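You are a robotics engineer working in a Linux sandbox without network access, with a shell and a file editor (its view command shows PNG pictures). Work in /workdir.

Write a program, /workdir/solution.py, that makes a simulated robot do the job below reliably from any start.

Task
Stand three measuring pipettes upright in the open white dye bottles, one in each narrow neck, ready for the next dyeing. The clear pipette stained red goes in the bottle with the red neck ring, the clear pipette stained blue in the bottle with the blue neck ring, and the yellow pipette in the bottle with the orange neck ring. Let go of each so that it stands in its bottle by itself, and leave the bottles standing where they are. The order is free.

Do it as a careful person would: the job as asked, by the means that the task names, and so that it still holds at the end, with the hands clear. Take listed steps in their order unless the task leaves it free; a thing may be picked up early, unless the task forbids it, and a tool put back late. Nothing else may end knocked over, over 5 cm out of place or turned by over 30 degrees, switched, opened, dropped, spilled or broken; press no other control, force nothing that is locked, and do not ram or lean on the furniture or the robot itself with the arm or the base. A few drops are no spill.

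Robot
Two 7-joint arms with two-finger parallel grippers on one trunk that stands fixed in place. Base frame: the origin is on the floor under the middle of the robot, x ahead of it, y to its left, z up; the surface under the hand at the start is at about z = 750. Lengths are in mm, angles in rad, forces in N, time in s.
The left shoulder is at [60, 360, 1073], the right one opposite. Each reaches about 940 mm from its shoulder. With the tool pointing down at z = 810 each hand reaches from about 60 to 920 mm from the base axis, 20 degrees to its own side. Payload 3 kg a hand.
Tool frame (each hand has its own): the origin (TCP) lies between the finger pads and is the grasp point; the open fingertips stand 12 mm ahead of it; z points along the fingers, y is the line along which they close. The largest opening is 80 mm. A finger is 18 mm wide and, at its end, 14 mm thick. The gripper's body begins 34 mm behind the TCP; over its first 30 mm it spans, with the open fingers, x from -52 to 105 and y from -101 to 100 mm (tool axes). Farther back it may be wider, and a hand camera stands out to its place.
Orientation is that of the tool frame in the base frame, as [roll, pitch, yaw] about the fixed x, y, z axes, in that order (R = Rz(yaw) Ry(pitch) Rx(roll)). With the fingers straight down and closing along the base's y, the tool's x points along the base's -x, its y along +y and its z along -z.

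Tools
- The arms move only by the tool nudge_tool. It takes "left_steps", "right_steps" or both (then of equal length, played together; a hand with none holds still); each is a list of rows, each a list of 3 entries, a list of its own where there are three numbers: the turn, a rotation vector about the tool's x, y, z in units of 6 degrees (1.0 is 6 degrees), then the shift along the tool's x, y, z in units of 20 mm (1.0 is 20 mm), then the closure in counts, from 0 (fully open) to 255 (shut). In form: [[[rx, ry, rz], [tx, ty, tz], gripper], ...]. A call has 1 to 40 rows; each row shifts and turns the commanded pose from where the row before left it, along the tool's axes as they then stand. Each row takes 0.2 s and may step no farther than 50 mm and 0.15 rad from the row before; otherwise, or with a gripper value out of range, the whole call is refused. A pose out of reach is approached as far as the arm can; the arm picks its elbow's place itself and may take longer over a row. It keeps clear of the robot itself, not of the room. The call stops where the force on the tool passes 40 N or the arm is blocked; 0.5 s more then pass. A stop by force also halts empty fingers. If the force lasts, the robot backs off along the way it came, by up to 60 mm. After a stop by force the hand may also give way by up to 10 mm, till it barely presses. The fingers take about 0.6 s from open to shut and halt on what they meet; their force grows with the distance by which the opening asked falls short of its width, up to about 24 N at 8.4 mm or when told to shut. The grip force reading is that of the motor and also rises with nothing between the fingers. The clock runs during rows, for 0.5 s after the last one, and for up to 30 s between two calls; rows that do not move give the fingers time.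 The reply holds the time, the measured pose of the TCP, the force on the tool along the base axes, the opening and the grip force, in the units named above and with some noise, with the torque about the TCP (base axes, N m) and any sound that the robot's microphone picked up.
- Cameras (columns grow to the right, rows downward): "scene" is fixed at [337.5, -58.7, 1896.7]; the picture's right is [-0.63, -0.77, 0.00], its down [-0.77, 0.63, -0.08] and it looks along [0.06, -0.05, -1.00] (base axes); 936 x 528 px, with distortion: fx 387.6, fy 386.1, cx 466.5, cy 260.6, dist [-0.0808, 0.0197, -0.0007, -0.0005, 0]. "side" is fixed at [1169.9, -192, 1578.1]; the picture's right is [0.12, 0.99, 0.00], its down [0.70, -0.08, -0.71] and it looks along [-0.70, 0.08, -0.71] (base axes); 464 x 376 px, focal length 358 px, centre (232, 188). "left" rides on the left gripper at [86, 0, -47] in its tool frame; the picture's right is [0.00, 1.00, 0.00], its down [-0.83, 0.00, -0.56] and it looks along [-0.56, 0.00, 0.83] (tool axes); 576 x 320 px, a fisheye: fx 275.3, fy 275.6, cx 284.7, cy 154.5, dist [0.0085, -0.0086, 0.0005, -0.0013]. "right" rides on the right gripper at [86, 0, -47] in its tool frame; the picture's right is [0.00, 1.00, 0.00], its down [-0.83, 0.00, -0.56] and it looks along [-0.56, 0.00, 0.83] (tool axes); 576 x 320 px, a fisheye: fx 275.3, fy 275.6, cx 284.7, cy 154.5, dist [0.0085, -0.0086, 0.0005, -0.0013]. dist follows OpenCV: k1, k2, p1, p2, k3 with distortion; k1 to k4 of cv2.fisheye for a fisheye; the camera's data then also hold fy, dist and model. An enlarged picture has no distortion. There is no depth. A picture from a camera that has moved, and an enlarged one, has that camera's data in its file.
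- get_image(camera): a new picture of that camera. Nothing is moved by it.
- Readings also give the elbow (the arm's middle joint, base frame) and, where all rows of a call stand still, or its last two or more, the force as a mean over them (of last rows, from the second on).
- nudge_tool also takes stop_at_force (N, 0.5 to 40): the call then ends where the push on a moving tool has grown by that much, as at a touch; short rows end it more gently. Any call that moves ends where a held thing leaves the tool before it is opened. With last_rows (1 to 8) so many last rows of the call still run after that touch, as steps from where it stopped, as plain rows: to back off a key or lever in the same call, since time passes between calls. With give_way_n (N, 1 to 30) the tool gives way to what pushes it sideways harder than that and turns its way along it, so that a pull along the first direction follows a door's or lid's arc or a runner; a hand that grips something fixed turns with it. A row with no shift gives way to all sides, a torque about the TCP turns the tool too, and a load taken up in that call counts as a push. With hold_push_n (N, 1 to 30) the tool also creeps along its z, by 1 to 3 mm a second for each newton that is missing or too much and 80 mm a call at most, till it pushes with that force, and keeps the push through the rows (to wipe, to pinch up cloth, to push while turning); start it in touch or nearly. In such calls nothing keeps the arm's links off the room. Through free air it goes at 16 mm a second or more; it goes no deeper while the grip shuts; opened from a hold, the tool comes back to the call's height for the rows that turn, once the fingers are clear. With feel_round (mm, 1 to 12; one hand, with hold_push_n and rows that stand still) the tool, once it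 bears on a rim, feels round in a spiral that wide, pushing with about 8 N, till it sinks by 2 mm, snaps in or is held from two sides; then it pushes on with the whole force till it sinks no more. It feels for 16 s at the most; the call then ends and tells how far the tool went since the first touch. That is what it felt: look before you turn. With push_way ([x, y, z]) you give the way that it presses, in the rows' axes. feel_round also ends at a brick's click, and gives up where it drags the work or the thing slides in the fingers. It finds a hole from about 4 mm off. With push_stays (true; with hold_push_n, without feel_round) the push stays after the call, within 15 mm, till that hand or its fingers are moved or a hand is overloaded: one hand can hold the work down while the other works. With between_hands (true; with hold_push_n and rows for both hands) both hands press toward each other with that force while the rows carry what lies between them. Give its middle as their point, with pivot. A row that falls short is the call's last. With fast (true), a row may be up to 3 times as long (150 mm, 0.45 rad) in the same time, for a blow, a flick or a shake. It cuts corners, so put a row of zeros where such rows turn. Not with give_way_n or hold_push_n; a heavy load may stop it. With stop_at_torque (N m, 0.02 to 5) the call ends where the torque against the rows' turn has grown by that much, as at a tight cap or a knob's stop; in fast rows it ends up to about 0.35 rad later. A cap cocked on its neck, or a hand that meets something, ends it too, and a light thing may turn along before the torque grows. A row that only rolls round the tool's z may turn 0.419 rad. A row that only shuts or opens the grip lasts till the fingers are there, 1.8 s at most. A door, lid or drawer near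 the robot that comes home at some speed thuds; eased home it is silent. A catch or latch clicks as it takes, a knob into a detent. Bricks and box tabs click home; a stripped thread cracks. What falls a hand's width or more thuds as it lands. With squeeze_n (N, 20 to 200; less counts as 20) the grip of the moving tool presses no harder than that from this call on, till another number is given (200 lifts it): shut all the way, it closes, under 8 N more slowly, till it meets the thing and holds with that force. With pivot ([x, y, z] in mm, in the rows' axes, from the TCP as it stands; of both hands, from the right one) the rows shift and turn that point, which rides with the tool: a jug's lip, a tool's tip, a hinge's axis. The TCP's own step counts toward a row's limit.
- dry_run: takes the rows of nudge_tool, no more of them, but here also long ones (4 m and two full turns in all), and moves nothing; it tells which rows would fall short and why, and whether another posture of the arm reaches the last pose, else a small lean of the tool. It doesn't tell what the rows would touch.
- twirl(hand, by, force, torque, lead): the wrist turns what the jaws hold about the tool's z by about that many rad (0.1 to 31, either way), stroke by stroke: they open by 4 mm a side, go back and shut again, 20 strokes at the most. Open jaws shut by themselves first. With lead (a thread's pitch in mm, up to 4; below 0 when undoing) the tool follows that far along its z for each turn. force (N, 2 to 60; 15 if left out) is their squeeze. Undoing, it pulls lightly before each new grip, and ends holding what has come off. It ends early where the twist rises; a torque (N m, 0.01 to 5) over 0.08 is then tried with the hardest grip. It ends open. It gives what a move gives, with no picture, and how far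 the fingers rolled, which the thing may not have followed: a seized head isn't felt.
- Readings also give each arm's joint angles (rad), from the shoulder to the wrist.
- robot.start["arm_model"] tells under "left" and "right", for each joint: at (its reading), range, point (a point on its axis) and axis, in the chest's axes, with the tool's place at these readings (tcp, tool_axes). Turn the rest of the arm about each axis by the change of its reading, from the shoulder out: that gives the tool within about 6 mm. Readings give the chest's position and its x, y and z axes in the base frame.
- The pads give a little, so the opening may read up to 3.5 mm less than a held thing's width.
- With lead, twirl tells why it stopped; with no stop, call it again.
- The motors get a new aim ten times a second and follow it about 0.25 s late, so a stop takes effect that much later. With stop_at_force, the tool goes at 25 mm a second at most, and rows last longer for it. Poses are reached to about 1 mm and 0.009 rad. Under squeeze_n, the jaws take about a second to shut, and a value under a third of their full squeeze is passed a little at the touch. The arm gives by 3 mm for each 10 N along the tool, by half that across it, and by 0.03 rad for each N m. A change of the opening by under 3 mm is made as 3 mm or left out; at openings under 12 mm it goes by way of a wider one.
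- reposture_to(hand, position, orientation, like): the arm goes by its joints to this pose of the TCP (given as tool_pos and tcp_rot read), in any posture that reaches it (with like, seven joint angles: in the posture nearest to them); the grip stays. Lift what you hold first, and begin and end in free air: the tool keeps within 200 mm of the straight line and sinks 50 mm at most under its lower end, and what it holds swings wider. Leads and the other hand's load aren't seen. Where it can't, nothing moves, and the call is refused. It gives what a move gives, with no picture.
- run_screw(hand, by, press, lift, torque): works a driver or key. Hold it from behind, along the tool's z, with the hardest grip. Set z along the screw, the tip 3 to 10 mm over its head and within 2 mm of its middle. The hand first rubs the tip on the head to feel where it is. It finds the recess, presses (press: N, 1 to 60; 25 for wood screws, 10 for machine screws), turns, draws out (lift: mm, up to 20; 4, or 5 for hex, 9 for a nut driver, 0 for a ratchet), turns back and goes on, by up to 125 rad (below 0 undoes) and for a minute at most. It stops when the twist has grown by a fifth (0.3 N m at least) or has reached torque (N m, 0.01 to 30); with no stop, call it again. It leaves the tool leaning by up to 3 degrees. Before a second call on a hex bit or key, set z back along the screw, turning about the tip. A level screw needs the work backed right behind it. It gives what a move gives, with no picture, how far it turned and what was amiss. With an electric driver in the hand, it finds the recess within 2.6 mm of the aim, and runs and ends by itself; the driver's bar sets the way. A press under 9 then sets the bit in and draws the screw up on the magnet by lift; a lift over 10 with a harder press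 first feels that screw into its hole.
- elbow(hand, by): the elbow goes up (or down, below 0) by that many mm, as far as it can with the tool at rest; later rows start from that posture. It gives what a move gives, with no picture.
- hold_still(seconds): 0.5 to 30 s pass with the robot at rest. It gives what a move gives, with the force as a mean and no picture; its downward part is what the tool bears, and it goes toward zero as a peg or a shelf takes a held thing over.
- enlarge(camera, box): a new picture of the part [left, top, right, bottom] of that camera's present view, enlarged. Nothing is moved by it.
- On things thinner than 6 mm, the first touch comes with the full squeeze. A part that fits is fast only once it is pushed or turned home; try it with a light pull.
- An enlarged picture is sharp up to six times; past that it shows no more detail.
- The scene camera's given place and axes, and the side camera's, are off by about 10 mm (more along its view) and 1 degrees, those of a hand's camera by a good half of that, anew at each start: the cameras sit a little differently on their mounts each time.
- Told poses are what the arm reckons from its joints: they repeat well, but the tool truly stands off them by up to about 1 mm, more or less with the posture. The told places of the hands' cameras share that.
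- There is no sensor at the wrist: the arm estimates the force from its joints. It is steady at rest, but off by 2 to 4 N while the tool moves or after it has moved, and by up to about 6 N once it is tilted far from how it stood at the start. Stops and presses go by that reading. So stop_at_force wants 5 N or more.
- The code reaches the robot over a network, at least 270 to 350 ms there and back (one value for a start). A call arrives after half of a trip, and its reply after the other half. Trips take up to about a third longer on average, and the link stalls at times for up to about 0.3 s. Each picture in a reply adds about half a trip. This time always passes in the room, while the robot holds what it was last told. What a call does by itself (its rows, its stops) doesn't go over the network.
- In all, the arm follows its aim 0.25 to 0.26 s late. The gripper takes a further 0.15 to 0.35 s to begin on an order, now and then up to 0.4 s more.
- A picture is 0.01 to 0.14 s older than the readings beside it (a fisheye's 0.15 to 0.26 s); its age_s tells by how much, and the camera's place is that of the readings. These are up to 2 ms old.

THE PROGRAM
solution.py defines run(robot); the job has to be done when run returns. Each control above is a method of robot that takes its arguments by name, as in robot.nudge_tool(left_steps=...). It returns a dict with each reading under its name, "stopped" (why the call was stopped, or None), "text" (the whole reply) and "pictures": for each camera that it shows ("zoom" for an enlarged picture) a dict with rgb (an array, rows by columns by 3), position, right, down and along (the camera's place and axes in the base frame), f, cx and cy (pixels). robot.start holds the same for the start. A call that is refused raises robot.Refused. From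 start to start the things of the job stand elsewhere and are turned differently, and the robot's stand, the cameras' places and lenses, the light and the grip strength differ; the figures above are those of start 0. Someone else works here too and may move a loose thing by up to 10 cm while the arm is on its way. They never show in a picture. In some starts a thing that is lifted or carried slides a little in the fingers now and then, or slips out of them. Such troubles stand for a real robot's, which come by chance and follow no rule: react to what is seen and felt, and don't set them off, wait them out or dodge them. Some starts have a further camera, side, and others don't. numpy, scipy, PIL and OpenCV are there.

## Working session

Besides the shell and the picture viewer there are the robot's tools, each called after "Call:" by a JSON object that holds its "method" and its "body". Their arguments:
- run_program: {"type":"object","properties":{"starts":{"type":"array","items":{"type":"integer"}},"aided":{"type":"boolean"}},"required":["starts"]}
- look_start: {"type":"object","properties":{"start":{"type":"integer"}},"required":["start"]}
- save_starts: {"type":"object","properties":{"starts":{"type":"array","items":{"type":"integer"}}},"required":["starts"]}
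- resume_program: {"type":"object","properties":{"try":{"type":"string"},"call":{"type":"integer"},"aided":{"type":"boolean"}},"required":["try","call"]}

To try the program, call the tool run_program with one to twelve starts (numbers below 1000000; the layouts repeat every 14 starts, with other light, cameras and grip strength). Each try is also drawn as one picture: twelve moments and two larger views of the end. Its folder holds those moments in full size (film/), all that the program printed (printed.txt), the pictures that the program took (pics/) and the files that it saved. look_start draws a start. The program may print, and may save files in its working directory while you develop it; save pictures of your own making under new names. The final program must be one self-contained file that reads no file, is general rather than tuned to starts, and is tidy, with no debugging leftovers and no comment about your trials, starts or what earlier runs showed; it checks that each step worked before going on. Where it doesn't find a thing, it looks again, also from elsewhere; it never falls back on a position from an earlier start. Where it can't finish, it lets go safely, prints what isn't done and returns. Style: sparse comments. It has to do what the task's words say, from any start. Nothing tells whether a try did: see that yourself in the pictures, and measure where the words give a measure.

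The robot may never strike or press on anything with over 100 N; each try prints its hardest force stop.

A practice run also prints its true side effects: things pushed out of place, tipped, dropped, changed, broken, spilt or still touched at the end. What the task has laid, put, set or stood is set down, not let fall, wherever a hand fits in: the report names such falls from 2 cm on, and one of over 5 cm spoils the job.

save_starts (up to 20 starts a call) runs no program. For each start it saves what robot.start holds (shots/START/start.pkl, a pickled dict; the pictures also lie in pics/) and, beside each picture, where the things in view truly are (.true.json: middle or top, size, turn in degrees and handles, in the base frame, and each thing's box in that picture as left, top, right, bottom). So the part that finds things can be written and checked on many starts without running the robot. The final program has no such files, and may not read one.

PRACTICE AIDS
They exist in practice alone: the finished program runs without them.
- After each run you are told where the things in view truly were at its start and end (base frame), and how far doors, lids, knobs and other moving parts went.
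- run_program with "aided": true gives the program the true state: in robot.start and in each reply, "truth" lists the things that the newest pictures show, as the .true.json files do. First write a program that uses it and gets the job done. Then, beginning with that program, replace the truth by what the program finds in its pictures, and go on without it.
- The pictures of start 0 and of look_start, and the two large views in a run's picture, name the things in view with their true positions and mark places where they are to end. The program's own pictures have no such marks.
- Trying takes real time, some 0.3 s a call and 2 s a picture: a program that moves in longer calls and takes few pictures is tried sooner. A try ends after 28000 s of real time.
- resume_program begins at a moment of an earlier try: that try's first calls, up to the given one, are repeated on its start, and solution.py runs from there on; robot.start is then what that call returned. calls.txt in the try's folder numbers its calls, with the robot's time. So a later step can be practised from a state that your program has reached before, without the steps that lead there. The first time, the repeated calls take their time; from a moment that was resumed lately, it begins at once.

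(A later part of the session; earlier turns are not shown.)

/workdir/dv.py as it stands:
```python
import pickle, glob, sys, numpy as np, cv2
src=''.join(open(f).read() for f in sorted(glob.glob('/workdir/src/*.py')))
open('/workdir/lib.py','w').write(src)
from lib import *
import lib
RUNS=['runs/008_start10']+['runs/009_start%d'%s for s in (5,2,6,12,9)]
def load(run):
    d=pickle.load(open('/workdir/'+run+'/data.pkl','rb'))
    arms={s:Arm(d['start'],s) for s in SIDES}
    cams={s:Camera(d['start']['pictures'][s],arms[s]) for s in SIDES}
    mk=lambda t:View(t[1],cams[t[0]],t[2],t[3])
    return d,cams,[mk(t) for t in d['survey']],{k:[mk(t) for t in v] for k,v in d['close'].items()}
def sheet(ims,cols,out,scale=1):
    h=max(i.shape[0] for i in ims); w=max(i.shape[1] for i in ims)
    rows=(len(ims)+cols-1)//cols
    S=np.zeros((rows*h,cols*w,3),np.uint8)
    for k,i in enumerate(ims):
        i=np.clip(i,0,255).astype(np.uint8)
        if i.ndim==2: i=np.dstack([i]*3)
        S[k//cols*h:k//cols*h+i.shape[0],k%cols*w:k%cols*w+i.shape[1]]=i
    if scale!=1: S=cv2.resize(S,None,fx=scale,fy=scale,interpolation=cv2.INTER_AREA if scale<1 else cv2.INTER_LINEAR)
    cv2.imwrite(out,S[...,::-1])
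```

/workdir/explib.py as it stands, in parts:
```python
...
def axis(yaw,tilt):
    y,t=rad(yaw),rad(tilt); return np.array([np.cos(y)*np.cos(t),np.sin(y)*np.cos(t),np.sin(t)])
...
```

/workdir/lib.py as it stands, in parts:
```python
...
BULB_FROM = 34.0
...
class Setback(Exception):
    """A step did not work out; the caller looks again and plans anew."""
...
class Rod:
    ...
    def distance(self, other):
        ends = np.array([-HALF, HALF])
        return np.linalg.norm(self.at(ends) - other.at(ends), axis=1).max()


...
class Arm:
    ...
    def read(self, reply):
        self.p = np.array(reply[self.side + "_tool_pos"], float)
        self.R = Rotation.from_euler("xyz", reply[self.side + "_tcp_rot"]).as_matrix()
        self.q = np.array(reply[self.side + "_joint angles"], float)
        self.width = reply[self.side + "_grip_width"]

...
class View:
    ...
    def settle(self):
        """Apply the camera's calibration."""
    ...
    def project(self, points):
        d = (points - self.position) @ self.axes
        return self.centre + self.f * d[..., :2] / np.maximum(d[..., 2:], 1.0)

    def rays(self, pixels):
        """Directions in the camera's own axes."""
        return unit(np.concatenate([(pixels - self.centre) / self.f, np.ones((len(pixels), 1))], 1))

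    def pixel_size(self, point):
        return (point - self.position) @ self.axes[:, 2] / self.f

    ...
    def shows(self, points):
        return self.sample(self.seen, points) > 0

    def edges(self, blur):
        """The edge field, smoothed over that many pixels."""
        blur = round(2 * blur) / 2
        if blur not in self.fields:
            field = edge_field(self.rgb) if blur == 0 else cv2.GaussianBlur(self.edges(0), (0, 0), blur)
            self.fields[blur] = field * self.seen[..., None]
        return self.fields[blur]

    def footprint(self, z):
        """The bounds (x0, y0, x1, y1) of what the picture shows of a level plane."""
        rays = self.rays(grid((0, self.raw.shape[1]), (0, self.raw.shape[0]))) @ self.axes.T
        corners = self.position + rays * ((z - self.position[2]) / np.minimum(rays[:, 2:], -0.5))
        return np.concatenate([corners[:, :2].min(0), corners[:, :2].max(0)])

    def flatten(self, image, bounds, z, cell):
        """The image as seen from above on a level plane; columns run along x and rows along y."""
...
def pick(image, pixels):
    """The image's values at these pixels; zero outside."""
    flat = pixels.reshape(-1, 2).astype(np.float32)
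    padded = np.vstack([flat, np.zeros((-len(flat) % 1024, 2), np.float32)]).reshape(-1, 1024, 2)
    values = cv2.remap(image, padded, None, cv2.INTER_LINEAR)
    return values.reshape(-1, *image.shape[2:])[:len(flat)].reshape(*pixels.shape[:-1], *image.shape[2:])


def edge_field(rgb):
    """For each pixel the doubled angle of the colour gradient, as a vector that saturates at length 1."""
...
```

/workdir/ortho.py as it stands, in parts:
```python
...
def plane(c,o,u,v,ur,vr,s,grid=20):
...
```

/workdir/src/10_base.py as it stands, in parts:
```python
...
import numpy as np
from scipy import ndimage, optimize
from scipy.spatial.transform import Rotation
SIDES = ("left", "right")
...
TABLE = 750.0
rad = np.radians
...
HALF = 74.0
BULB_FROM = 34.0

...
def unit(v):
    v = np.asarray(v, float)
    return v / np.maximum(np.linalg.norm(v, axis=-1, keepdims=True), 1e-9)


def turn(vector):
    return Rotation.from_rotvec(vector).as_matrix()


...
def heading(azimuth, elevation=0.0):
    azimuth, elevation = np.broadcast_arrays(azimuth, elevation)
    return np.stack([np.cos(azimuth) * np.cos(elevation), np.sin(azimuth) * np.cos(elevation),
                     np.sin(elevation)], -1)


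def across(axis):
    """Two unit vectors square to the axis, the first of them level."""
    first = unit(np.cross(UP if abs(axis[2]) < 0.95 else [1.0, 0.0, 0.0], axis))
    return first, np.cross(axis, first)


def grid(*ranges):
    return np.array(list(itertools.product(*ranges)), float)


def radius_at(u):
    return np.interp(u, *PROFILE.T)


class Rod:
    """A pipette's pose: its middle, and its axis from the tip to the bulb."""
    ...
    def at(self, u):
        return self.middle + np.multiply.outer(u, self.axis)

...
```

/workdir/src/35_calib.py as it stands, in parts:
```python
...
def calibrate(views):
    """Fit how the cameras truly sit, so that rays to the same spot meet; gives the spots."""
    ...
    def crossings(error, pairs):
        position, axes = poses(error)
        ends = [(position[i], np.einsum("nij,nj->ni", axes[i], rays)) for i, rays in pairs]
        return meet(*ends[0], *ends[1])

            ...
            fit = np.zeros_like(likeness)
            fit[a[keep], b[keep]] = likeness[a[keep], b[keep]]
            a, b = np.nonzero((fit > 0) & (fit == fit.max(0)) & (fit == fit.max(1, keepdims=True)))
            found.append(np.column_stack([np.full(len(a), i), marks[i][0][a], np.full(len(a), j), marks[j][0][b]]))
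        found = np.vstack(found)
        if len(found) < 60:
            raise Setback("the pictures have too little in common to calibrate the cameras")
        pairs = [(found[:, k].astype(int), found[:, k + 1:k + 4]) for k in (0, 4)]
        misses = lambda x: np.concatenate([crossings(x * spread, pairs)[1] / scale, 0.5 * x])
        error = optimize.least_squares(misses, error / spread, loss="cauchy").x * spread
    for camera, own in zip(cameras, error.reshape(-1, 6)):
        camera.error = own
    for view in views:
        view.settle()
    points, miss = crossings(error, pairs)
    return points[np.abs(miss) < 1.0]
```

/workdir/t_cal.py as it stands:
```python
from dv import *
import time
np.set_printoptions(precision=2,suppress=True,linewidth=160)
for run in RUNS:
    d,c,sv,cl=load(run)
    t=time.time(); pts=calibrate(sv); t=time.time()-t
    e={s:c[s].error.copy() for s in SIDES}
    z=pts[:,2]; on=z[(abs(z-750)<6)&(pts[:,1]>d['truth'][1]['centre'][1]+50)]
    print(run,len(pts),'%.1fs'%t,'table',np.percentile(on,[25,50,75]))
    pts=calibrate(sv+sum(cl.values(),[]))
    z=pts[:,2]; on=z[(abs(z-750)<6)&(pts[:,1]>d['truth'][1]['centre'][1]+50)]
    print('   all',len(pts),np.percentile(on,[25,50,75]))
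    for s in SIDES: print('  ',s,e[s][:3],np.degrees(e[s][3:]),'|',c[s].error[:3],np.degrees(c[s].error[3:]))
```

View /workdir/v/a.png

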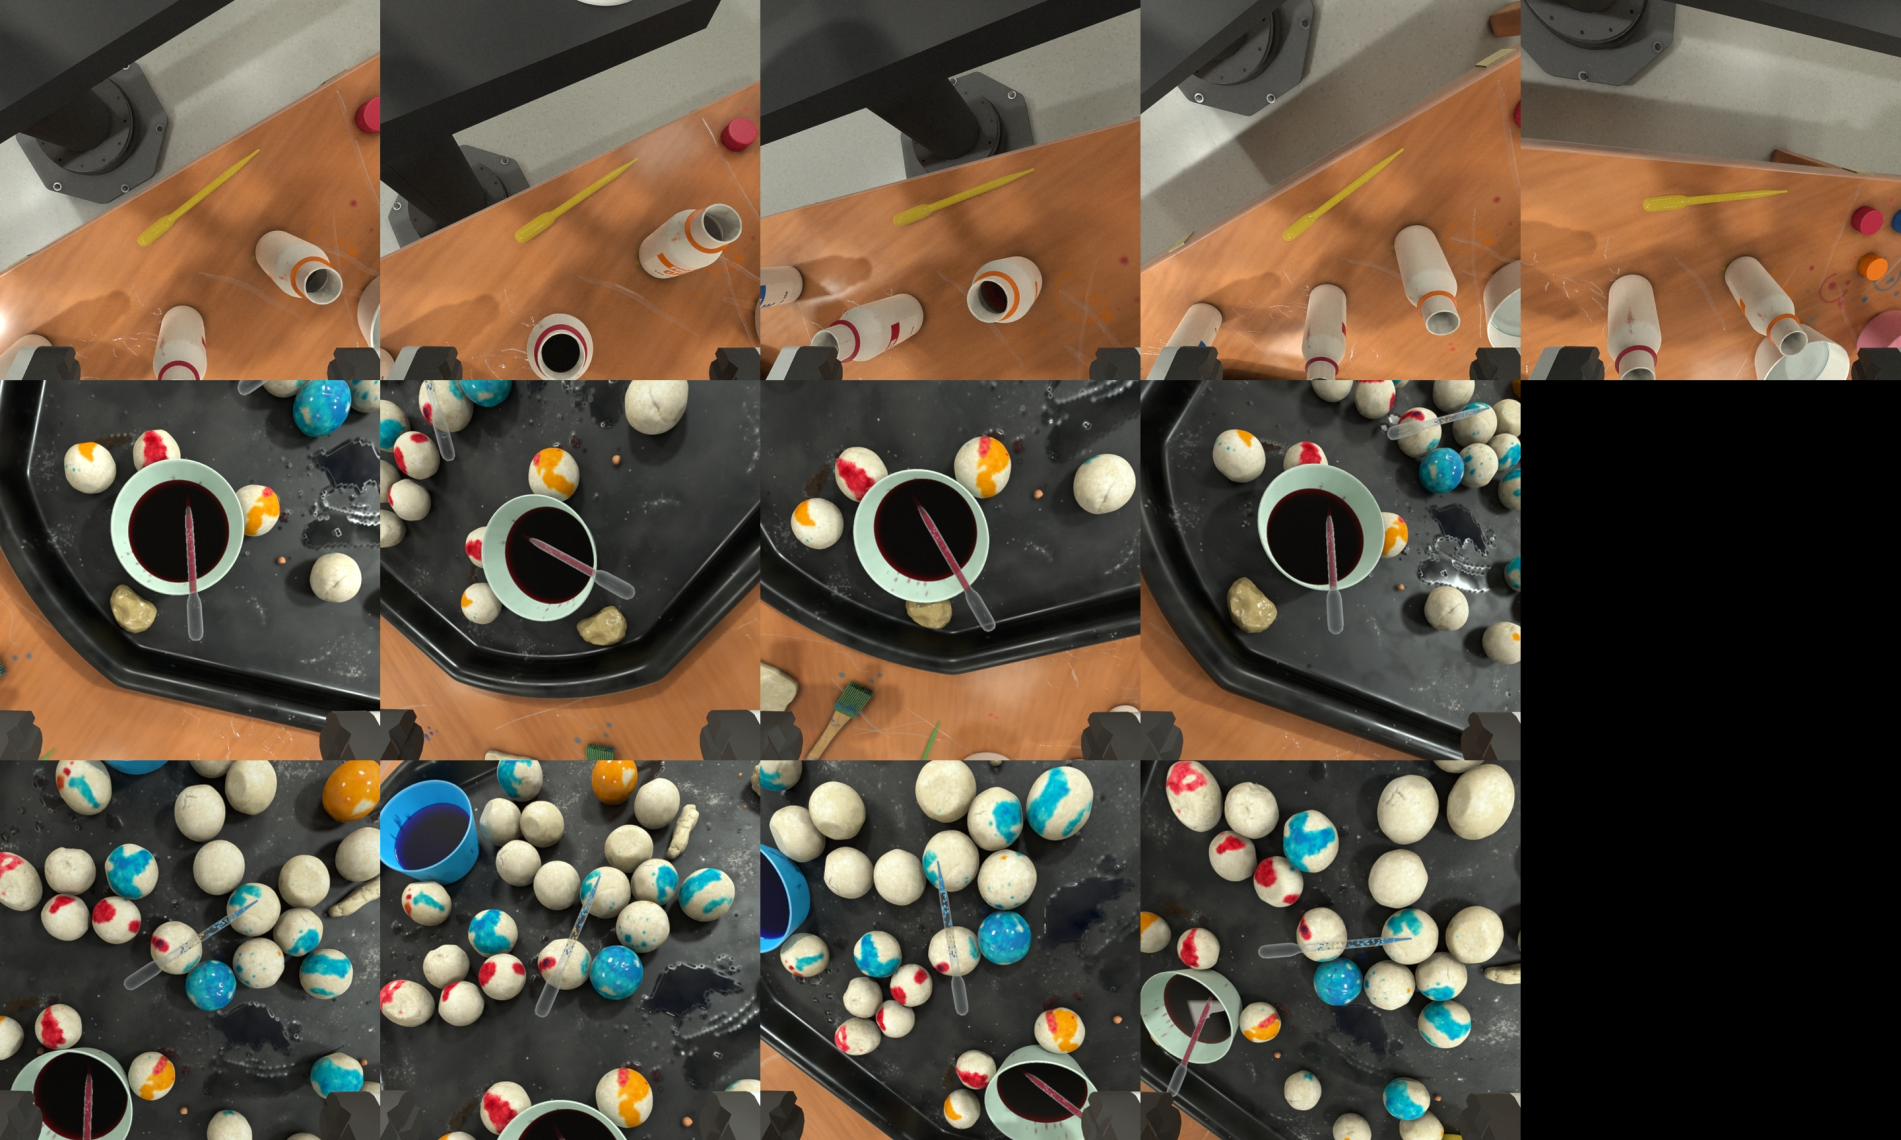

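```bash
cd /workdir && cat > src/40_find.py <<'EOF'


# ---------------------------------------------------------------- finding the pipettes

def pipette_outline(step):
    """Rows of (place along the axis, radius, angle of the outward normal from the side towards the bulb's end)."""
    u = np.arange(-HALF + 2, 67, step)
    lean = -np.arctan((radius_at(u + 1) - radius_at(u - 1)) / 2)
    side = np.column_stack([u - radius_at(u) * np.tan(lean), radius_at(u) / np.cos(lean), lean])
    cap = grid([HALF - 6.5], [6.5], np.linspace(0.3, np.pi - 0.3, int(25 / step) + 2))
    return np.vstack([side, side * [1, 1, -1] + [0, 0, np.pi], cap]).astype(np.float32)


COARSE, FINE = pipette_outline(6.0), pipette_outline(2.0)


def edge_support(view, points, tangents, blur):
    """How well the picture's edges run along these bits of outline; blur is in mm."""
    pixels = view.project(points)
    dx, dy = np.moveaxis(view.project(points + tangents) - pixels, -1, 0)
    field = pick(view.edges(min(blur / view.pixel_size(points.reshape(-1, 3)[0]), 12)), pixels)
    return (field[..., 0] * (dy * dy - dx * dx) - field[..., 1] * 2 * dx * dy) / (dx * dx + dy * dy + 1e-9)


def silhouette(eye, middles, axes, outline):
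    u, radius, angle = outline.T[:, None, :, None]
    centres = middles[:, None] + u * axes[:, None]
    side = unit(np.cross(axes, middles - eye))[:, None]
    ahead = np.cross(unit(centres - eye), side)
    return (centres + radius * (np.cos(angle) * side + np.sin(angle) * ahead),
            np.cos(angle) * ahead - np.sin(angle) * side)


def rod_support(views, middles, axes, outline, blur):
    """For each pose and each bit of outline, the support summed over the views."""
    return sum(edge_support(view, *silhouette(view.position, middles, axes, outline), blur) for view in views)


def climb(score, spread, rounds, count=120):
    """Maximise a score of small offsets by sampling round the best so far."""
    random = np.random.default_rng(1)
    middle, shape = np.zeros(len(spread)), np.diag(np.square(spread))
    for _ in range(rounds):
        tries = random.multivariate_normal(middle, shape, count)
        tries[0] = middle
        elite = tries[np.argsort(-score(tries))[:count // 8]]
        shape = 0.3 * shape + 0.7 * (elite - middle).T @ (elite - middle) / len(elite)
        middle = elite.mean(0)
    return middle


def fit_rod(views, rod, stages=((2.5, 1.2), (0.8, 0.0)), outline=FINE):
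    """Move a pipette's pose till its outline lies on the edges in all views; stages are (reach, blur)."""
    for reach, blur in stages:
        sides = np.array(across(rod.axis))

        def poses(x):
            return rod.middle + x[:, :2] @ sides + x[:, 2:3] * rod.axis, unit(rod.axis + x[:, 3:] @ sides / 50)

        best = climb(lambda x: rod_support(views, *poses(x), outline, blur).mean(1), np.full(5, reach), 7, 80)
        rod = Rod(*(part[0] for part in poses(best[None])))
    shown = sum(view.shows(rod.at(outline[:, 0])) for view in views)
    support = rod_support(views, rod.middle[None], rod.axis[None], outline, 0.0)[0]
    rod.score = support.sum() / max(shown.sum(), 1.5 * len(outline))
    return rod


def bulb_sightings(views, count=8):
    """For each view the likeliest bulbs, as a point and a direction on a level plane."""
    size, cell, level = 512, 1.25, TABLE + 30
    corners, spectra = [], []
    for view in views:
        sight = view.rays(np.array([view.raw.shape[1::-1]]) / 2)[0] @ view.axes.T
        corner = (view.position + sight * (level - view.position[2]) / sight[2])[:2] - size * cell / 2
        bounds = np.concatenate([corner, corner + (size + 0.5) * cell])
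        mask = cv2.erode(view.flatten(view.seen, bounds, level, cell), np.ones((7, 7), np.uint8))
        field = edge_field(view.flatten(view.rgb, bounds, level, cell)) * mask[..., None]
        corners.append(corner)
        spectra.append(fft.rfft2(field.transpose(2, 0, 1)))
    u, radius, lean = FINE[FINE[:, 0] > -15].T
    shape = np.column_stack([u - BULB + radius * np.sin(lean), radius * np.cos(lean)])
    shape = np.vstack([shape, shape + 3.2 * np.column_stack([np.sin(lean), np.cos(lean)])])
    weight, lean = np.repeat([1.0, -0.7], len(u)) / len(u), np.tile(lean, 2)
    best, way = np.zeros((2, len(views), size, size), np.float32)
    for angle in rad(np.arange(0, 360, 4)):
        x, y = np.rint(shape @ turn([0, 0, angle])[:2, :2].T / cell).astype(int).T
        template = np.zeros((2, size, size), np.float32)
        for channel, wave in zip(template, (np.cos, np.sin)):
            np.add.at(channel, (-y, -x), -weight * wave(2 * (angle - lean)))
        match = fft.irfft2((np.array(spectra) * fft.rfft2(template)).sum(1))
        way[match > best] = angle
        best = np.maximum(best, match)
    for view, corner, match, angles in zip(views, corners, best, way):
        y, x = np.nonzero((match == cv2.dilate(match, np.ones((21, 21), np.uint8))) & (match > 0.15))
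        for i in np.argsort(-match[y, x])[:count]:
            yield view, np.array([*(corner + cell * np.array([x[i], y[i]])), level]), heading(angles[y[i], x[i]]), match[y[i], x[i]]
EOF
python3 - <<'EOF'
import re
s=open('/workdir/src/10_base.py').read()
s=s.replace("from scipy import ndimage, optimize","from scipy import fft, ndimage, optimize").replace("BULB_FROM = 34.0","BULB_FROM, BULB = 34.0, 54.0")
open('/workdir/src/10_base.py','w').write(s)
s=open('/workdir/src/35_calib.py').read()
s=s.replace("""        misses = lambda x: np.concatenate([crossings(x * spread, pairs)[1] / scale, 0.5 * x])
""","""        lying = np.abs(crossings(error, pairs)[0][:, 2] - TABLE) < 2 * gate

        def misses(x):
            points, miss = crossings(x * spread, pairs)
            return np.concatenate([miss / scale, (points[lying, 2] - TABLE) / (4 * scale), 0.5 * x])

""")
open('/workdir/src/35_calib.py','w').write(s)
EOF
cat >> dv.py <<'EOF'
def true_rod(d,name):
    t=[t for t in d['truth'] if t['name']==name][-1]
    return Rod(t['centre'],heading(rad(t['yaw']),rad(t['tilt'])))
NAMES=['yellow pipette','red-stained pipette','blue-stained pipette','green pipette']
def calibrated(run):
    import os
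    d,c,sv,cl=load(run); f='/workdir/'+run+'/cal.pkl'
    if not os.path.exists(f):
        calibrate(sv); pickle.dump({s:c[s].error for s in SIDES},open(f,'wb'))
    e=pickle.load(open(f,'rb'))
    for s in SIDES: c[s].error=e[s]
    for v in sv+sum(cl.values(),[]): v.settle()
    return d,c,sv,cl
np.set_printoptions(precision=2,suppress=True,linewidth=200)
EOF
python3 t_cal.py; cat > t_fit.py <<'EOF'
from dv import *
import time
for run in RUNS:
    d,c,sv,cl=calibrated(run)
    for n in NAMES:
        T=true_rod(d,n); out=[]
        for views in ([v for v in sv if v.shows(T.at(np.array([0,54.]))).any()],cl.get(n)):
            if not views: continue
            t=time.time(); r=fit_rod(views,T); t=time.time()-t
            out.append('%d v %.2f d=%s tilt %.1f yaw %+.1f %.1fs'%(len(views),r.score,r.middle-T.middle,np.degrees(np.arcsin(r.axis[2])),np.degrees(np.cross(T.axis,r.axis)[2]),t))
        print(run[-7:],n[:5],' | '.join(out))
EOF
python3 t_fit.py
```

```text
runs/008_start10 2249 4.1s table [745.73 747.43 749.38]
   all 9754 [747.53 748.63 749.84]
   left [-1.95  0.08  4.85] [-0.06  0.07  0.34] | [-3.04  1.25  4.69] [0.02 0.2  0.36]
   right [ 1.74 -0.24 -8.64] [-0.82 -0.11 -0.09] | [ 2.61  1.41 -9.12] [-0.66 -0.18 -0.09]
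runs/009_start5 2436 3.7s table [747.52 748.52 749.47]
   all 13888 [748.11 749.19 750.26]
   left [4.17 6.95 6.05] [0.56 0.12 0.44] | [4.08 8.29 5.34] [0.64 0.15 0.42]
   right [ 2.92 -1.77  4.03] [-0.01  0.17 -0.17] | [ 2.72 -0.27  3.46] [ 0.13  0.18 -0.16]
runs/009_start2 2773 3.1s table [747.92 749.11 750.36]
   all 12478 [748.31 749.7  751.3 ]
   left [-1.03 -3.75  5.87] [-0.33 -0.03 -0.52] | [-1.67 -4.36  5.34] [-0.42  0.05 -0.53]
   right [-2.92 -2.91  5.01] [-0.07  0.33 -0.56] | [-2.78 -2.28  4.65] [-0.03  0.33 -0.55]
runs/009_start6 2346 3.1s table [748.24 749.07 749.77]
   all 10255 [748.   749.2  750.29]
   left [ 0.49 -0.85  7.64] [ 0.07  0.33 -0.13] | [ 0.03 -0.12  7.16] [ 0.11  0.39 -0.15]
   right [ 0.41 -6.72  0.51] [-0.19  0.31  0.29] | [ 1.32 -3.85 -0.7 ] [0.09 0.21 0.28]
runs/009_start12 2346 3.2s table [746.96 748.66 750.47]
   all 10208 [747.92 749.02 751.02]
   left [-5.58 -5.29 -2.88] [-0.41 -0.07 -0.  ] | [-5.11 -4.32 -3.28] [-0.34 -0.13 -0.01]
   right [1.48 2.47 9.94] [-0.71 -0.03 -0.03] | [2.04 2.94 9.81] [-0.67 -0.09 -0.08]
runs/009_start9 2922 4.2s table [747.8  748.4  748.95]
   all 16656 [748.05 748.99 750.53]
   left [2.53 0.65 9.15] [-0.42  0.25 -0.16] | [1.93 1.07 8.82] [-0.4   0.33 -0.16]
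   right [ 0.27 -3.3  -4.17] [-0.08  0.19 -0.43] | [ 1.7  -1.14 -4.68] [ 0.14  0.04 -0.5 ]
start10 yello 6 v 0.83 d=[-0.23  0.6  -2.96] tilt 2.0 yaw +0.4 0.4s | 5 v 0.90 d=[-0.11  0.95 -2.69] tilt 1.8 yaw +0.3 0.3s
start10 red-s 3 v 0.87 d=[-2.31  0.13 -5.92] tilt 27.2 yaw +1.1 0.1s | 4 v 0.86 d=[-0.39 -1.76 -2.73] tilt 23.6 yaw -0.3 0.3s
start10 blue- 3 v 0.69 d=[-4.17 -0.08  0.5 ] tilt -0.0 yaw +0.4 0.1s | 3 v 0.73 d=[-0.89  0.01 -0.2 ] tilt -0.7 yaw +0.0 0.2s
start10 green 4 v 0.91 d=[-1.08  1.08 -5.06] tilt 1.4 yaw -0.1 0.1s
_start5 yello 6 v 0.69 d=[-0.67 -0.82 -3.87] tilt 3.8 yaw +0.1 0.4s | 5 v 0.92 d=[-0.32  0.42 -0.4 ] tilt 1.7 yaw -0.3 0.3s
_start5 red-s 8 v 0.81 d=[-2.07 -0.69 -2.28] tilt 24.2 yaw -0.2 0.4s | 5 v 0.87 d=[-0.5  -1.05 -1.91] tilt 23.4 yaw -0.2 0.3s
_start5 blue- 4 v 0.70 d=[-1.6   0.95 -2.42] tilt 0.2 yaw +0.4 0.1s | 5 v 0.72 d=[-0.44  0.46 -0.8 ] tilt -0.2 yaw +0.1 0.3s
_start5 green 5 v 0.87 d=[-2.02 -0.14 -1.36] tilt 1.9 yaw -0.0 0.2s
_start2 yello 6 v 0.87 d=[-0.51 -1.97 -1.96] tilt 2.0 yaw +0.1 0.4s | 5 v 0.88 d=[-0.03 -1.5   0.38] tilt 1.9 yaw +0.1 0.3s
_start2 red-s 4 v 0.86 d=[-1.22 -1.12 -1.97] tilt 24.8 yaw -0.0 0.2s | 4 v 0.90 d=[ 0.33 -2.24 -0.58] tilt 23.4 yaw -0.3 0.2s
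_start2 blue- 4 v 0.71 d=[-0.63 -0.66 -1.79] tilt -0.2 yaw -0.0 0.2s | 4 v 0.76 d=[-0.36 -0.64 -1.07] tilt 0.1 yaw +0.0 0.2s
_start2 green 4 v 0.85 d=[-1.58  0.47 -0.83] tilt 1.8 yaw +0.0 0.1s
_start6 yello 5 v 0.79 d=[-1.63  0.59 -0.49] tilt 1.6 yaw +0.2 0.3s | 5 v 0.93 d=[-2.1   0.4   0.61] tilt 1.8 yaw -0.1 0.3s
_start6 red-s 6 v 0.86 d=[-0.91 -0.54 -1.5 ] tilt 23.4 yaw -0.1 0.3s | 4 v 0.86 d=[ 0.9  -0.66 -3.47] tilt 23.0 yaw -0.3 0.2s
_start6 blue- 4 v 0.74 d=[-1.98  1.57 -1.29] tilt 0.3 yaw +0.3 0.1s | 4 v 0.78 d=[ 0.16  1.58 -0.34] tilt -0.2 yaw +0.1 0.2s
_start6 green 3 v 0.90 d=[-1.77  0.18 -0.86] tilt 1.8 yaw +0.1 0.1s
start12 yello 5 v 0.76 d=[ 1.94  0.58 -3.92] tilt 3.3 yaw +0.5 0.3s | 5 v 0.92 d=[ 1.7   0.37 -0.14] tilt 1.8 yaw +0.2 0.3s
start12 red-s 4 v 0.86 d=[-0.88  0.75 -5.04] tilt 26.4 yaw +0.4 0.2s | 4 v 0.89 d=[ 0.65 -0.75 -1.41] tilt 23.5 yaw -0.3 0.2s
start12 blue- 3 v 0.72 d=[-1.46  1.8  -0.18] tilt 2.1 yaw +1.5 0.1s | 4 v 0.78 d=[-0.17  0.59  0.25] tilt 0.1 yaw +0.0 0.2s
start12 green 4 v 0.84 d=[-0.32  2.64 -2.71] tilt 1.8 yaw +0.1 0.1s
_start9 yello 5 v 0.64 d=[ 1.66 -0.13 -0.61] tilt 1.8 yaw +0.3 0.3s | 5 v 0.91 d=[ 1.14  0.4  -0.74] tilt 1.9 yaw +0.5 0.3s
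_start9 red-s 7 v 0.82 d=[-1.4  -1.63 -1.86] tilt 23.7 yaw -0.2 0.3s | 5 v 0.87 d=[-0.51 -1.6  -3.25] tilt 23.3 yaw -0.3 0.3s
_start9 blue- 4 v 0.72 d=[-1.5  -0.27 -2.37] tilt 0.2 yaw +0.1 0.1s | 5 v 0.72 d=[-0.42  0.52 -0.9 ] tilt -0.2 yaw +0.1 0.3s
_start9 green 4 v 0.87 d=[-1.74  0.4  -1.39] tilt 1.5 yaw -0.1 0.1s
```

```bash
cd /workdir && cat > src/35_calib.py <<'EOF'


# ---------------------------------------------------------------- calibration

def landmarks(view):
    """Rays to the picture's distinct spots, and how these look from above."""
    level, cell = TABLE + 15, 0.8
    bounds = view.footprint(level)
    grey = cv2.cvtColor(np.sqrt(view.raw / np.float32(255)), cv2.COLOR_RGB2GRAY)
    flat = (255 * view.flatten(grey, bounds, level, cell)).astype(np.uint8)
    mask = cv2.erode(view.flatten(view.seen, bounds, level, cell), np.ones((15, 15), np.uint8))
    spots = cv2.SIFT_create(1500, contrastThreshold=0.008, edgeThreshold=6).detect(flat, mask)
    upright = {spot.pt: cv2.KeyPoint(*spot.pt, spot.size, 0) for spot in spots if spot.size < 12}
    spots, looks = cv2.SIFT_create().compute(flat, list(upright.values()))
    if looks is None:
        return np.zeros((0, 3)), np.zeros((0, 128), np.float32)
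    points = np.array([(*(bounds[:2] + cell * (np.array(spot.pt) - 0.25)), level) for spot in spots])
    return view.rays(view.project(points)), unit(np.sqrt(looks)).astype(np.float32)


def meet(a, ray_a, b, ray_b):
    """Where two rays pass closest, and by how much they miss."""
    normal = np.cross(ray_a, ray_b)
    size = np.maximum((normal ** 2).sum(-1), 1e-9)
    along = (np.cross(b - a, ray_b) * normal).sum(-1) / size
    miss = ((b - a) * normal).sum(-1) / np.sqrt(size)
    return a + along[..., None] * ray_a + 0.5 * miss[..., None] * unit(normal), miss


class Calibration:
    """Fits how the cameras truly sit, so that rays to the same spot meet."""

    SPREAD = np.array([5.0] * 3 + [0.008] * 3)

    def __init__(self, cameras):
        self.cameras = cameras
        self.views, self.marks, self.matches = [], [], {}

    def add(self, views):
        known = len(self.views)
        self.views += views
        self.marks += [landmarks(view) for view in views]
        pairs = [(i, j) for j in range(known, len(self.views)) for i in range(j)
                 if np.linalg.norm(self.views[i].told - self.views[j].told) > 50]
        for gate in (4.0,) if known else (22.0, 4.0):
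            self.matches.update({pair: self.match(*pair, gate) for pair in pairs})
            self.solve(gate)

    def match(self, i, j, gate):
        (rays_a, looks_a), (rays_b, looks_b) = self.marks[i], self.marks[j]
        likeness = looks_a @ looks_b.T
        a, b = np.nonzero(likeness > 0.88)
        order = np.argsort(-likeness[a, b])
        a, b = a[order], b[order]
        point, miss = meet(self.views[i].position, rays_a[a] @ self.views[i].axes.T,
                           self.views[j].position, rays_b[b] @ self.views[j].axes.T)
        keep = (np.abs(miss) < gate) & (np.abs(point[:, 2] - TABLE - 40) < 55 + 2 * gate)
        a, b = a[keep], b[keep]
        best = np.intersect1d(np.unique(a, return_index=True)[1], np.unique(b, return_index=True)[1])[:80]
        return np.column_stack([np.full(len(best), i), rays_a[a[best]], np.full(len(best), j), rays_b[b[best]]])

    def solve(self, gate):
        groups = [rows for rows in self.matches.values() if len(rows) >= 10]
        if len(groups) < 6:
            raise Setback("the pictures have too little in common to calibrate the cameras")
        rows = np.vstack(groups)
        share = np.concatenate([np.full(len(group), 4 / (len(group) + 20)) for group in groups])
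        owner = [self.cameras.index(view.camera) for view in self.views]
        told, told_axes = np.array([v.told for v in self.views]), np.array([v.told_axes for v in self.views])

        def crossings(x):
            error = (x.reshape(-1, 6) * self.SPREAD)[owner]
            position = told + np.einsum("nij,nj->ni", told_axes, error[:, :3])
            axes = told_axes @ turn(error[:, 3:])
            ends = [(position[i], np.einsum("nij,nj->ni", axes[i], rays))
                    for i, rays in ((rows[:, 0].astype(int), rows[:, 1:4]), (rows[:, 4].astype(int), rows[:, 5:]))]
            points, miss = meet(*ends[0], *ends[1])
            return np.concatenate([miss, points[:, 2] - TABLE - 0.5])

        x = np.concatenate([camera.error / self.SPREAD for camera in self.cameras])
        for scale in np.geomspace(gate / 2, 1.0, 8):
            misses = crossings(x)
            slopes = np.column_stack([crossings(x + 1e-3 * e) - misses for e in np.eye(len(x))]) / 1e-3
            meets, lies = 1 / (1 + (misses.reshape(2, -1) / [[scale], [2 * scale]]) ** 2)
            weights = np.concatenate([share * meets, 0.03 * share * meets * lies ** 2])
            x -= np.linalg.solve(slopes.T * weights @ slopes + np.eye(len(x)), slopes.T * weights @ misses + x)
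        for camera, error in zip(self.cameras, x.reshape(-1, 6) * self.SPREAD):
            camera.error = error
        for view in self.views:
            view.settle()
EOF
cat > t_cal.py <<'EOF'
from dv import *
import time
E=[[],[]]
for run in RUNS:
    d,c,sv,cl=load(run)
    C=Calibration(list(c.values()))
    for stage in (0,1):
        t=time.time()
        if stage==0: C.add(sv)
        else:
            for k in cl: C.add(cl[k])
        t=time.time()-t
        for v in sum(cl.values(),[]): v.settle()
        ds=[fit_rod(cl[n],true_rod(d,n)).middle-true_rod(d,n).middle for n in cl]; E[stage]+=ds
        print(run[-7:],'%.1fs'%t,*ds,'|',c['left'].error[:3],c['right'].error[:3])
        if stage==0: pickle.dump({s:c[s].error for s in SIDES},open(run+'/cal.pkl','wb'))
for e in E: print(np.mean(e,0),np.std(e,0))
EOF
python3 t_cal.py
```

```text
start10 3.4s [ 0.05  0.96 -2.47] [-1.03 -1.58 -1.46] [-1.65 -0.25  0.18] | [-1.4   0.02  4.55] [ 1.56  1.07 -9.65]
start10 2.8s [ 0.05  0.72 -1.13] [-1.33 -1.75 -1.09] [-1.93 -0.37 -0.13] | [-2.77  0.94  4.08] [ 2.23  1.78 -9.83]
_start5 3.2s [-0.41  0.27 -0.25] [-0.32 -1.35  0.16] [-1.16  0.   -0.37] | [4.07 6.19 4.9 ] [ 3.44 -0.38  2.75]
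_start5 2.8s [ 0.17 -0.28 -0.03] [-0.7  -1.07 -0.04] [-1.32  0.46 -0.61] | [4.06 8.01 4.2 ] [ 2.58 -0.24  2.77]
_start2 2.7s [ 0.25 -1.57  1.29] [-0.47 -2.1   0.5 ] [-0.96 -0.46 -0.74] | [-0.93 -2.59  4.69] [-2.19 -1.96  4.14]
_start2 2.6s [-0.15 -1.68  0.84] [-0.33 -1.85  0.69] [-0.98 -0.36 -0.05] | [-1.37 -3.51  4.14] [-3.03 -1.8   3.68]
_start6 2.4s [-1.89  0.73  0.52] [ 0.1  -0.5  -1.28] [-0.49  0.96 -0.11] | [ 0.8  -0.36  6.57] [ 0.71 -5.27 -0.71]
_start6 2.2s [-1.75  0.63  0.42] [-0.52 -0.4   0.24] [-1.09  1.02 -0.06] | [-0.    0.14  6.4 ] [ 1.25 -3.8  -1.39]
start12 2.4s [ 3.7  -0.68  0.13] [-0.83  0.23  1.36] [-1.55  1.81  2.28] | [-5.33 -2.54 -4.94] [2.04 4.43 7.23]
start12 2.1s [ 2.75  0.13 -0.14] [ 0.25 -0.7  -0.52] [-0.69  0.86  0.42] | [-4.56 -3.88 -3.68] [2.43 2.76 9.03]
_start9 2.3s [ 1.51 -0.3  -0.75] [-0.77 -1.64 -1.43] [-0.98  0.45 -0.65] | [2.04 1.77 8.21] [ 0.57 -2.33 -4.72]
_start9 2.7s [ 1.57 -0.35 -0.8 ] [-0.96 -1.73  0.07] [-1.42  0.21 -0.39] | [2.03 1.35 7.98] [ 1.52 -1.34 -5.22]
[-0.38 -0.28 -0.17] [1.26 1.04 1.12]
[-0.47 -0.36 -0.13] [1.13 0.92 0.54]
```

```bash
cd /workdir && python3 - <<'EOF'
s=open('/workdir/src/40_find.py').read()
s=s.replace("""            yield view, np.array([*(corner + cell * np.array([x[i], y[i]])), level]), heading(angles[y[i], x[i]]), match[y[i], x[i]]
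""","""            yield view, np.array([*(corner + cell * np.array([x[i], y[i]])), level]), heading(angles[y[i], x[i]])


def find_rods(views):
    \"\"\"Everything in the views that is shaped like a pipette, the best first.\"\"\"
    guesses = []
    for view, point, way in bulb_sightings(views):
        witnesses = [other for other in views if other.shows(np.array([point, point - 50 * way])).any()]
        sight = unit(point - view.position)
        z, lean = grid(TABLE + np.arange(6, 110, 3.0), np.arange(-0.7, 0.3, 0.09)).T[..., None]
        axes = unit(way + lean * sight)
        middles = point + sight * (z - point[2]) / sight[2] - BULB * axes
        support = rod_support(witnesses, middles, axes, COARSE, 1.5).mean(1) / max(len(witnesses), 2)
        best = np.argmax(support - (middles[:, 2] - HALF * axes[:, 2] < TABLE - 8))
        guesses.append((Rod(middles[best], axes[best], support[best]), witnesses))
    rods = []
    for rod, witnesses in sorted(guesses, key=lambda guess: -guess[0].score)[:20]:
        if all(rod.distance(other) > 12 for other in rods):
            rods.append(fit_rod(witnesses, rod))
    return sorted(rods, key=lambda rod: -rod.score)
""")
open('/workdir/src/40_find.py','w').write(s)
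EOF
cat > t_det.py <<'EOF'
from dv import *
import time
for run in RUNS:
    d,c,sv,cl=calibrated(run)
    t=time.time(); rods=find_rods(sv); t=time.time()-t
    out=[]
    for r in rods:
        ds=[r.distance(true_rod(d,n)) for n in NAMES]; k=np.argmin(ds)
        out.append('%.2f:%s'%(r.score,NAMES[k][0]+'%.0f'%ds[k] if ds[k]<40 else '(%d,%d,%d)'%tuple(r.middle)))
    print(run[-7:],'%.1fs'%t,' '.join(out))
EOF
python3 t_det.py
```

```text
start10 6.6s 0.92:g5 0.83:y2 0.82:(1058,47,799) 0.81:(601,-426,782) 0.78:(916,137,788) 0.78:(1097,40,763) 0.77:(579,-408,779) 0.74:(506,-268,769) 0.72:(629,10,786) 0.69:(1043,27,760) 0.68:(1022,51,757) 0.68:(1012,57,761) 0.68:(1021,48,760) 0.68:(639,1,779) 0.67:(641,22,786) 0.66:(505,-223,766) 0.64:(527,-321,791) 0.62:(616,-49,758)
_start5 6.4s 0.88:g2 0.78:(475,-112,794) 0.77:(1024,-104,765) 0.77:(1017,-33,777) 0.77:(1034,-114,765) 0.76:(469,-117,778) 0.76:(482,-89,757) 0.76:(1004,-83,763) 0.75:(1012,-92,763) 0.74:(915,44,779) 0.74:(472,-122,787) 0.74:(949,-24,758) 0.72:(472,-117,783) 0.71:(931,-9,762) 0.71:(450,-122,765) 0.70:(1034,-113,764) 0.70:(958,-35,761) 0.69:y5 0.69:(494,-122,754)
_start2 6.5s 0.88:y3 0.85:g2 0.78:(986,70,796) 0.77:(1031,39,777) 0.73:(1091,-66,761) 0.72:(589,-463,765) 0.70:(1078,-48,755) 0.70:(607,15,772) 0.69:(972,50,761) 0.68:(615,48,782) 0.68:(974,51,757) 0.68:(635,69,782) 0.68:(973,110,764) 0.67:(990,32,760) 0.67:(519,-77,785) 0.66:(636,54,784)
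_start6 5.9s 0.90:g2 0.84:(989,124,782) 0.83:(985,121,787) 0.82:(1036,80,780) 0.81:(1045,66,795) 0.81:(1020,88,796) 0.80:(1045,93,765) 0.79:y2 0.74:(452,-172,771) 0.71:(992,81,760) 0.71:(974,98,761) 0.70:(973,102,758) 0.70:(510,-14,778) 0.70:(502,-18,761) 0.68:(532,12,773) 0.68:(516,-5,767) 0.67:(523,-23,785)
start12 6.5s 0.85:g4 0.80:(990,69,799) 0.79:(977,69,812) 0.77:(454,-210,770) 0.76:(1069,-46,767) 0.75:y4 0.74:(454,-234,771) 0.73:(514,-60,784) 0.72:(1032,-7,766) 0.72:(959,100,789) 0.70:(637,51,783) 0.70:(619,51,789) 0.69:(973,50,766) 0.69:(583,-32,757) 0.68:(636,55,788) 0.68:(1032,-5,762) 0.68:(646,56,778)
_start9 6.1s 0.87:g2 0.83:(947,68,778) 0.78:(546,-468,783) 0.74:(555,-478,778) 0.74:(1035,-63,763) 0.72:(1010,-37,762) 0.71:(921,51,760) 0.71:(587,48,783) 0.71:(560,19,786) 0.70:(482,-60,784) 0.69:(601,62,785) 0.69:(601,62,785) 0.67:(939,31,766) 0.67:(503,-12,757) 0.65:y2 0.64:(439,-192,755) 0.64:(515,-47,760) 0.64:(534,-8,785)
```

```bash
cd /workdir && python3 - <<'EOF'
s=open('/workdir/src/40_find.py').read()
s=s.replace('''COARSE, FINE = pipette_outline(6.0), pipette_outline(2.0)
''','''COARSE, FINE = pipette_outline(6.0), pipette_outline(2.0)


def distinctness(views, middles, axes, blur):
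    """Support for the outline, less that for lines beside and beyond it, which a mere streak would have too."""
    beyond = grid(np.arange(79, 100, 5), [6.5], [0, np.pi])
    support = rod_support(views, middles, axes, np.vstack([COARSE, COARSE + [0, 3.2, 0], beyond]), blur)
    own, beside, beyond = np.split(support / max(len(views), 2), [len(COARSE), 2 * len(COARSE)], 1)
    cap, bulb = COARSE[:, 0] == HALF - 6.5, COARSE[:, 0] > BULB_FROM - 4
    parts = [own[:, cap].mean(1), own[:, bulb & ~cap].mean(1), own[:, ~bulb].mean(1)]
    streak = np.maximum(beside[:, ~cap].mean(1), 0) + np.maximum(beyond.mean(1), 0)
    return 0.3 * np.min(parts, 0) + 0.7 * np.mean(parts, 0) - 0.4 * streak
''')
s=s.replace("support = rod_support(witnesses, middles, axes, COARSE, 1.5).mean(1) / max(len(witnesses), 2)","support = distinctness(witnesses, middles, axes, 1.2)")
s=s.replace("""            rods.append(fit_rod(witnesses, rod))
""","""            rod = fit_rod(witnesses, rod)
            rod.score = distinctness(witnesses, rod.middle[None], rod.axis[None], 0.0)[0]
            rods.append(rod)
""")
open('/workdir/src/40_find.py','w').write(s)
EOF
python3 t_det.py; cat > t_det2.py <<'EOF'
from dv import *
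for run in RUNS:
    d,c,sv,cl=calibrated(run)
    S=list(bulb_sightings(sv,30))
    for n in NAMES:
        T=true_rod(d,n); out=[]
        for v in sv:
            if not v.shows(T.at(np.array([0,70.]))).all(): continue
            mine=[s for s in S if s[0] is v]
            k=[i for i,s in enumerate(mine) if np.linalg.norm(v.project(s[1])-v.project(T.at(54.)))<12 and s[2]@T.axis>0.7]
            out.append(k[0] if k else None)
        print(run[-7:],n[:5],out)
EOF
python3 t_det2.py
```

```text
start10 8.5s 0.70:g5 0.63:y2 0.58:y4 0.25:(790,7,805) 0.19:(944,-266,779) 0.18:(650,183,753) 0.18:(605,-383,746) 0.16:(996,57,777) 0.16:(857,-19,758) 0.16:(224,-48,789) 0.14:(636,297,751) 0.11:(939,49,836) 0.10:(612,-389,794) 0.10:(888,-196,836) 0.09:(353,-415,791) 0.06:(885,142,802) 0.03:(1042,28,761) -0.01:(944,-257,777)
_start5 8.3s 0.67:g2 0.56:r4 0.41:y5 0.31:(686,-74,807) 0.30:(694,-44,805) 0.26:(694,-44,805) 0.26:(933,-122,828) 0.19:(308,254,790) 0.17:(529,-121,791) 0.17:(281,-112,754) 0.16:(936,-133,848) 0.15:(776,558,751) 0.12:(556,-400,801) 0.12:(847,-303,764) 0.06:(749,-71,780)
_start2 7.7s 0.72:g2 0.67:y3 0.47:r2 0.18:(310,-98,770) 0.18:(443,270,764) 0.18:(968,52,765) 0.15:(751,519,761) 0.14:(519,-77,785) 0.14:(307,-36,758) 0.12:(550,-380,801) 0.11:(842,591,743) 0.10:(302,-187,762) 0.06:(589,-440,798) 0.05:(1085,-75,774) -0.05:(625,12,755)
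_start6 8.0s 0.71:g2 0.57:y2 0.51:r2 0.29:(364,158,754) 0.23:(611,-270,802) 0.22:(739,58,808) 0.19:(788,40,774) 0.18:(366,153,757) 0.17:(746,55,805) 0.16:(968,102,765) 0.16:r38 0.15:(504,-18,781) 0.13:(950,121,763) 0.13:(813,-556,752) 0.09:(427,217,764) 0.06:(302,187,764) 0.06:(882,96,842) -0.09:(1058,-50,802)
start12 7.6s 0.62:g3 0.54:y4 0.26:(615,-320,801) 0.16:(895,-252,775) 0.14:(357,-91,736) 0.14:(566,-391,791) 0.13:(444,272,762) 0.13:(313,-80,780) 0.11:(612,-71,836) 0.11:(696,-503,764) 0.09:(338,168,774) 0.09:(966,59,765) 0.06:(612,268,809) 0.04:(1019,0,770) 0.03:(644,275,757) 0.02:(1031,-35,791) 0.01:(811,120,763)
_start9 7.9s 0.71:g2 0.60:r3 0.46:y2 0.25:(918,-107,858) 0.22:(921,51,759) 0.22:(696,5,804) 0.20:(694,5,805) 0.19:(695,5,803) 0.17:(313,126,763) 0.16:(837,-239,776) 0.16:(568,259,805) 0.15:(698,-38,806) 0.15:(250,-74,754) 0.13:(439,-201,756) 0.11:(1051,342,759) 0.10:(560,-358,793)
start10 yello [None, 19, 0, 21, 1, 3]
start10 red-s [None, None]
start10 blue- [None, None, None]
start10 green [8, 0, 0]
_start5 yello [8, None, 0, 4, None]
_start5 red-s [0, 10, 5, 0, 2, 2]
_start5 blue- [None, None, None]
_start5 green [23, 1, 4, 14]
_start2 yello [None, 0, 0, 0]
_start2 red-s [None, 4, None, 7]
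_start2 blue- [None, None, None]
_start2 green [6, 1, 1]
_start6 yello [8, 0, 0, None]
_start6 red-s [25, None, 9, 2]
_start6 blue- [None, None, None]
_start6 green [15, 1, 4]
start12 yello [10, None, 0, 0, None]
start12 red-s [None, 10, None, 8]
start12 blue- [None, None, None]
start12 green [None, 7, 1, 1]
_start9 yello [7, None, 0, 0, None]
_start9 red-s [None, 9, 2, 1]
_start9 blue- [None, None, None, None]
_start9 green [None, 7, 0, 11]
```

```bash
cd /workdir && python3 -c "
from dv import *
d,c,sv,cl=calibrated(RUNS[4])
T=true_rod(d,NAMES[2])
ims=[]
for v in sv:
    if not v.shows(T.at(np.array([0,70.]))).all(): continue
    b=np.r_[T.middle[:2]-130,T.middle[:2]+130]
    im=v.flatten(v.rgb,b,780,1.25); F=edge_field(im)
    hsv=np.dstack([(np.degrees(np.arctan2(F[...,1],F[...,0]))%360),np.ones(F.shape[:2]),np.hypot(F[...,0],F[...,1])*255]).astype(np.float32)
    ims+=[im,cv2.cvtColor(hsv,cv2.COLOR_HSV2RGB)]
sheet(ims[0::2]+ims[1::2],3,'v/a.png',2.5)
"
```

```text
(no output)
```

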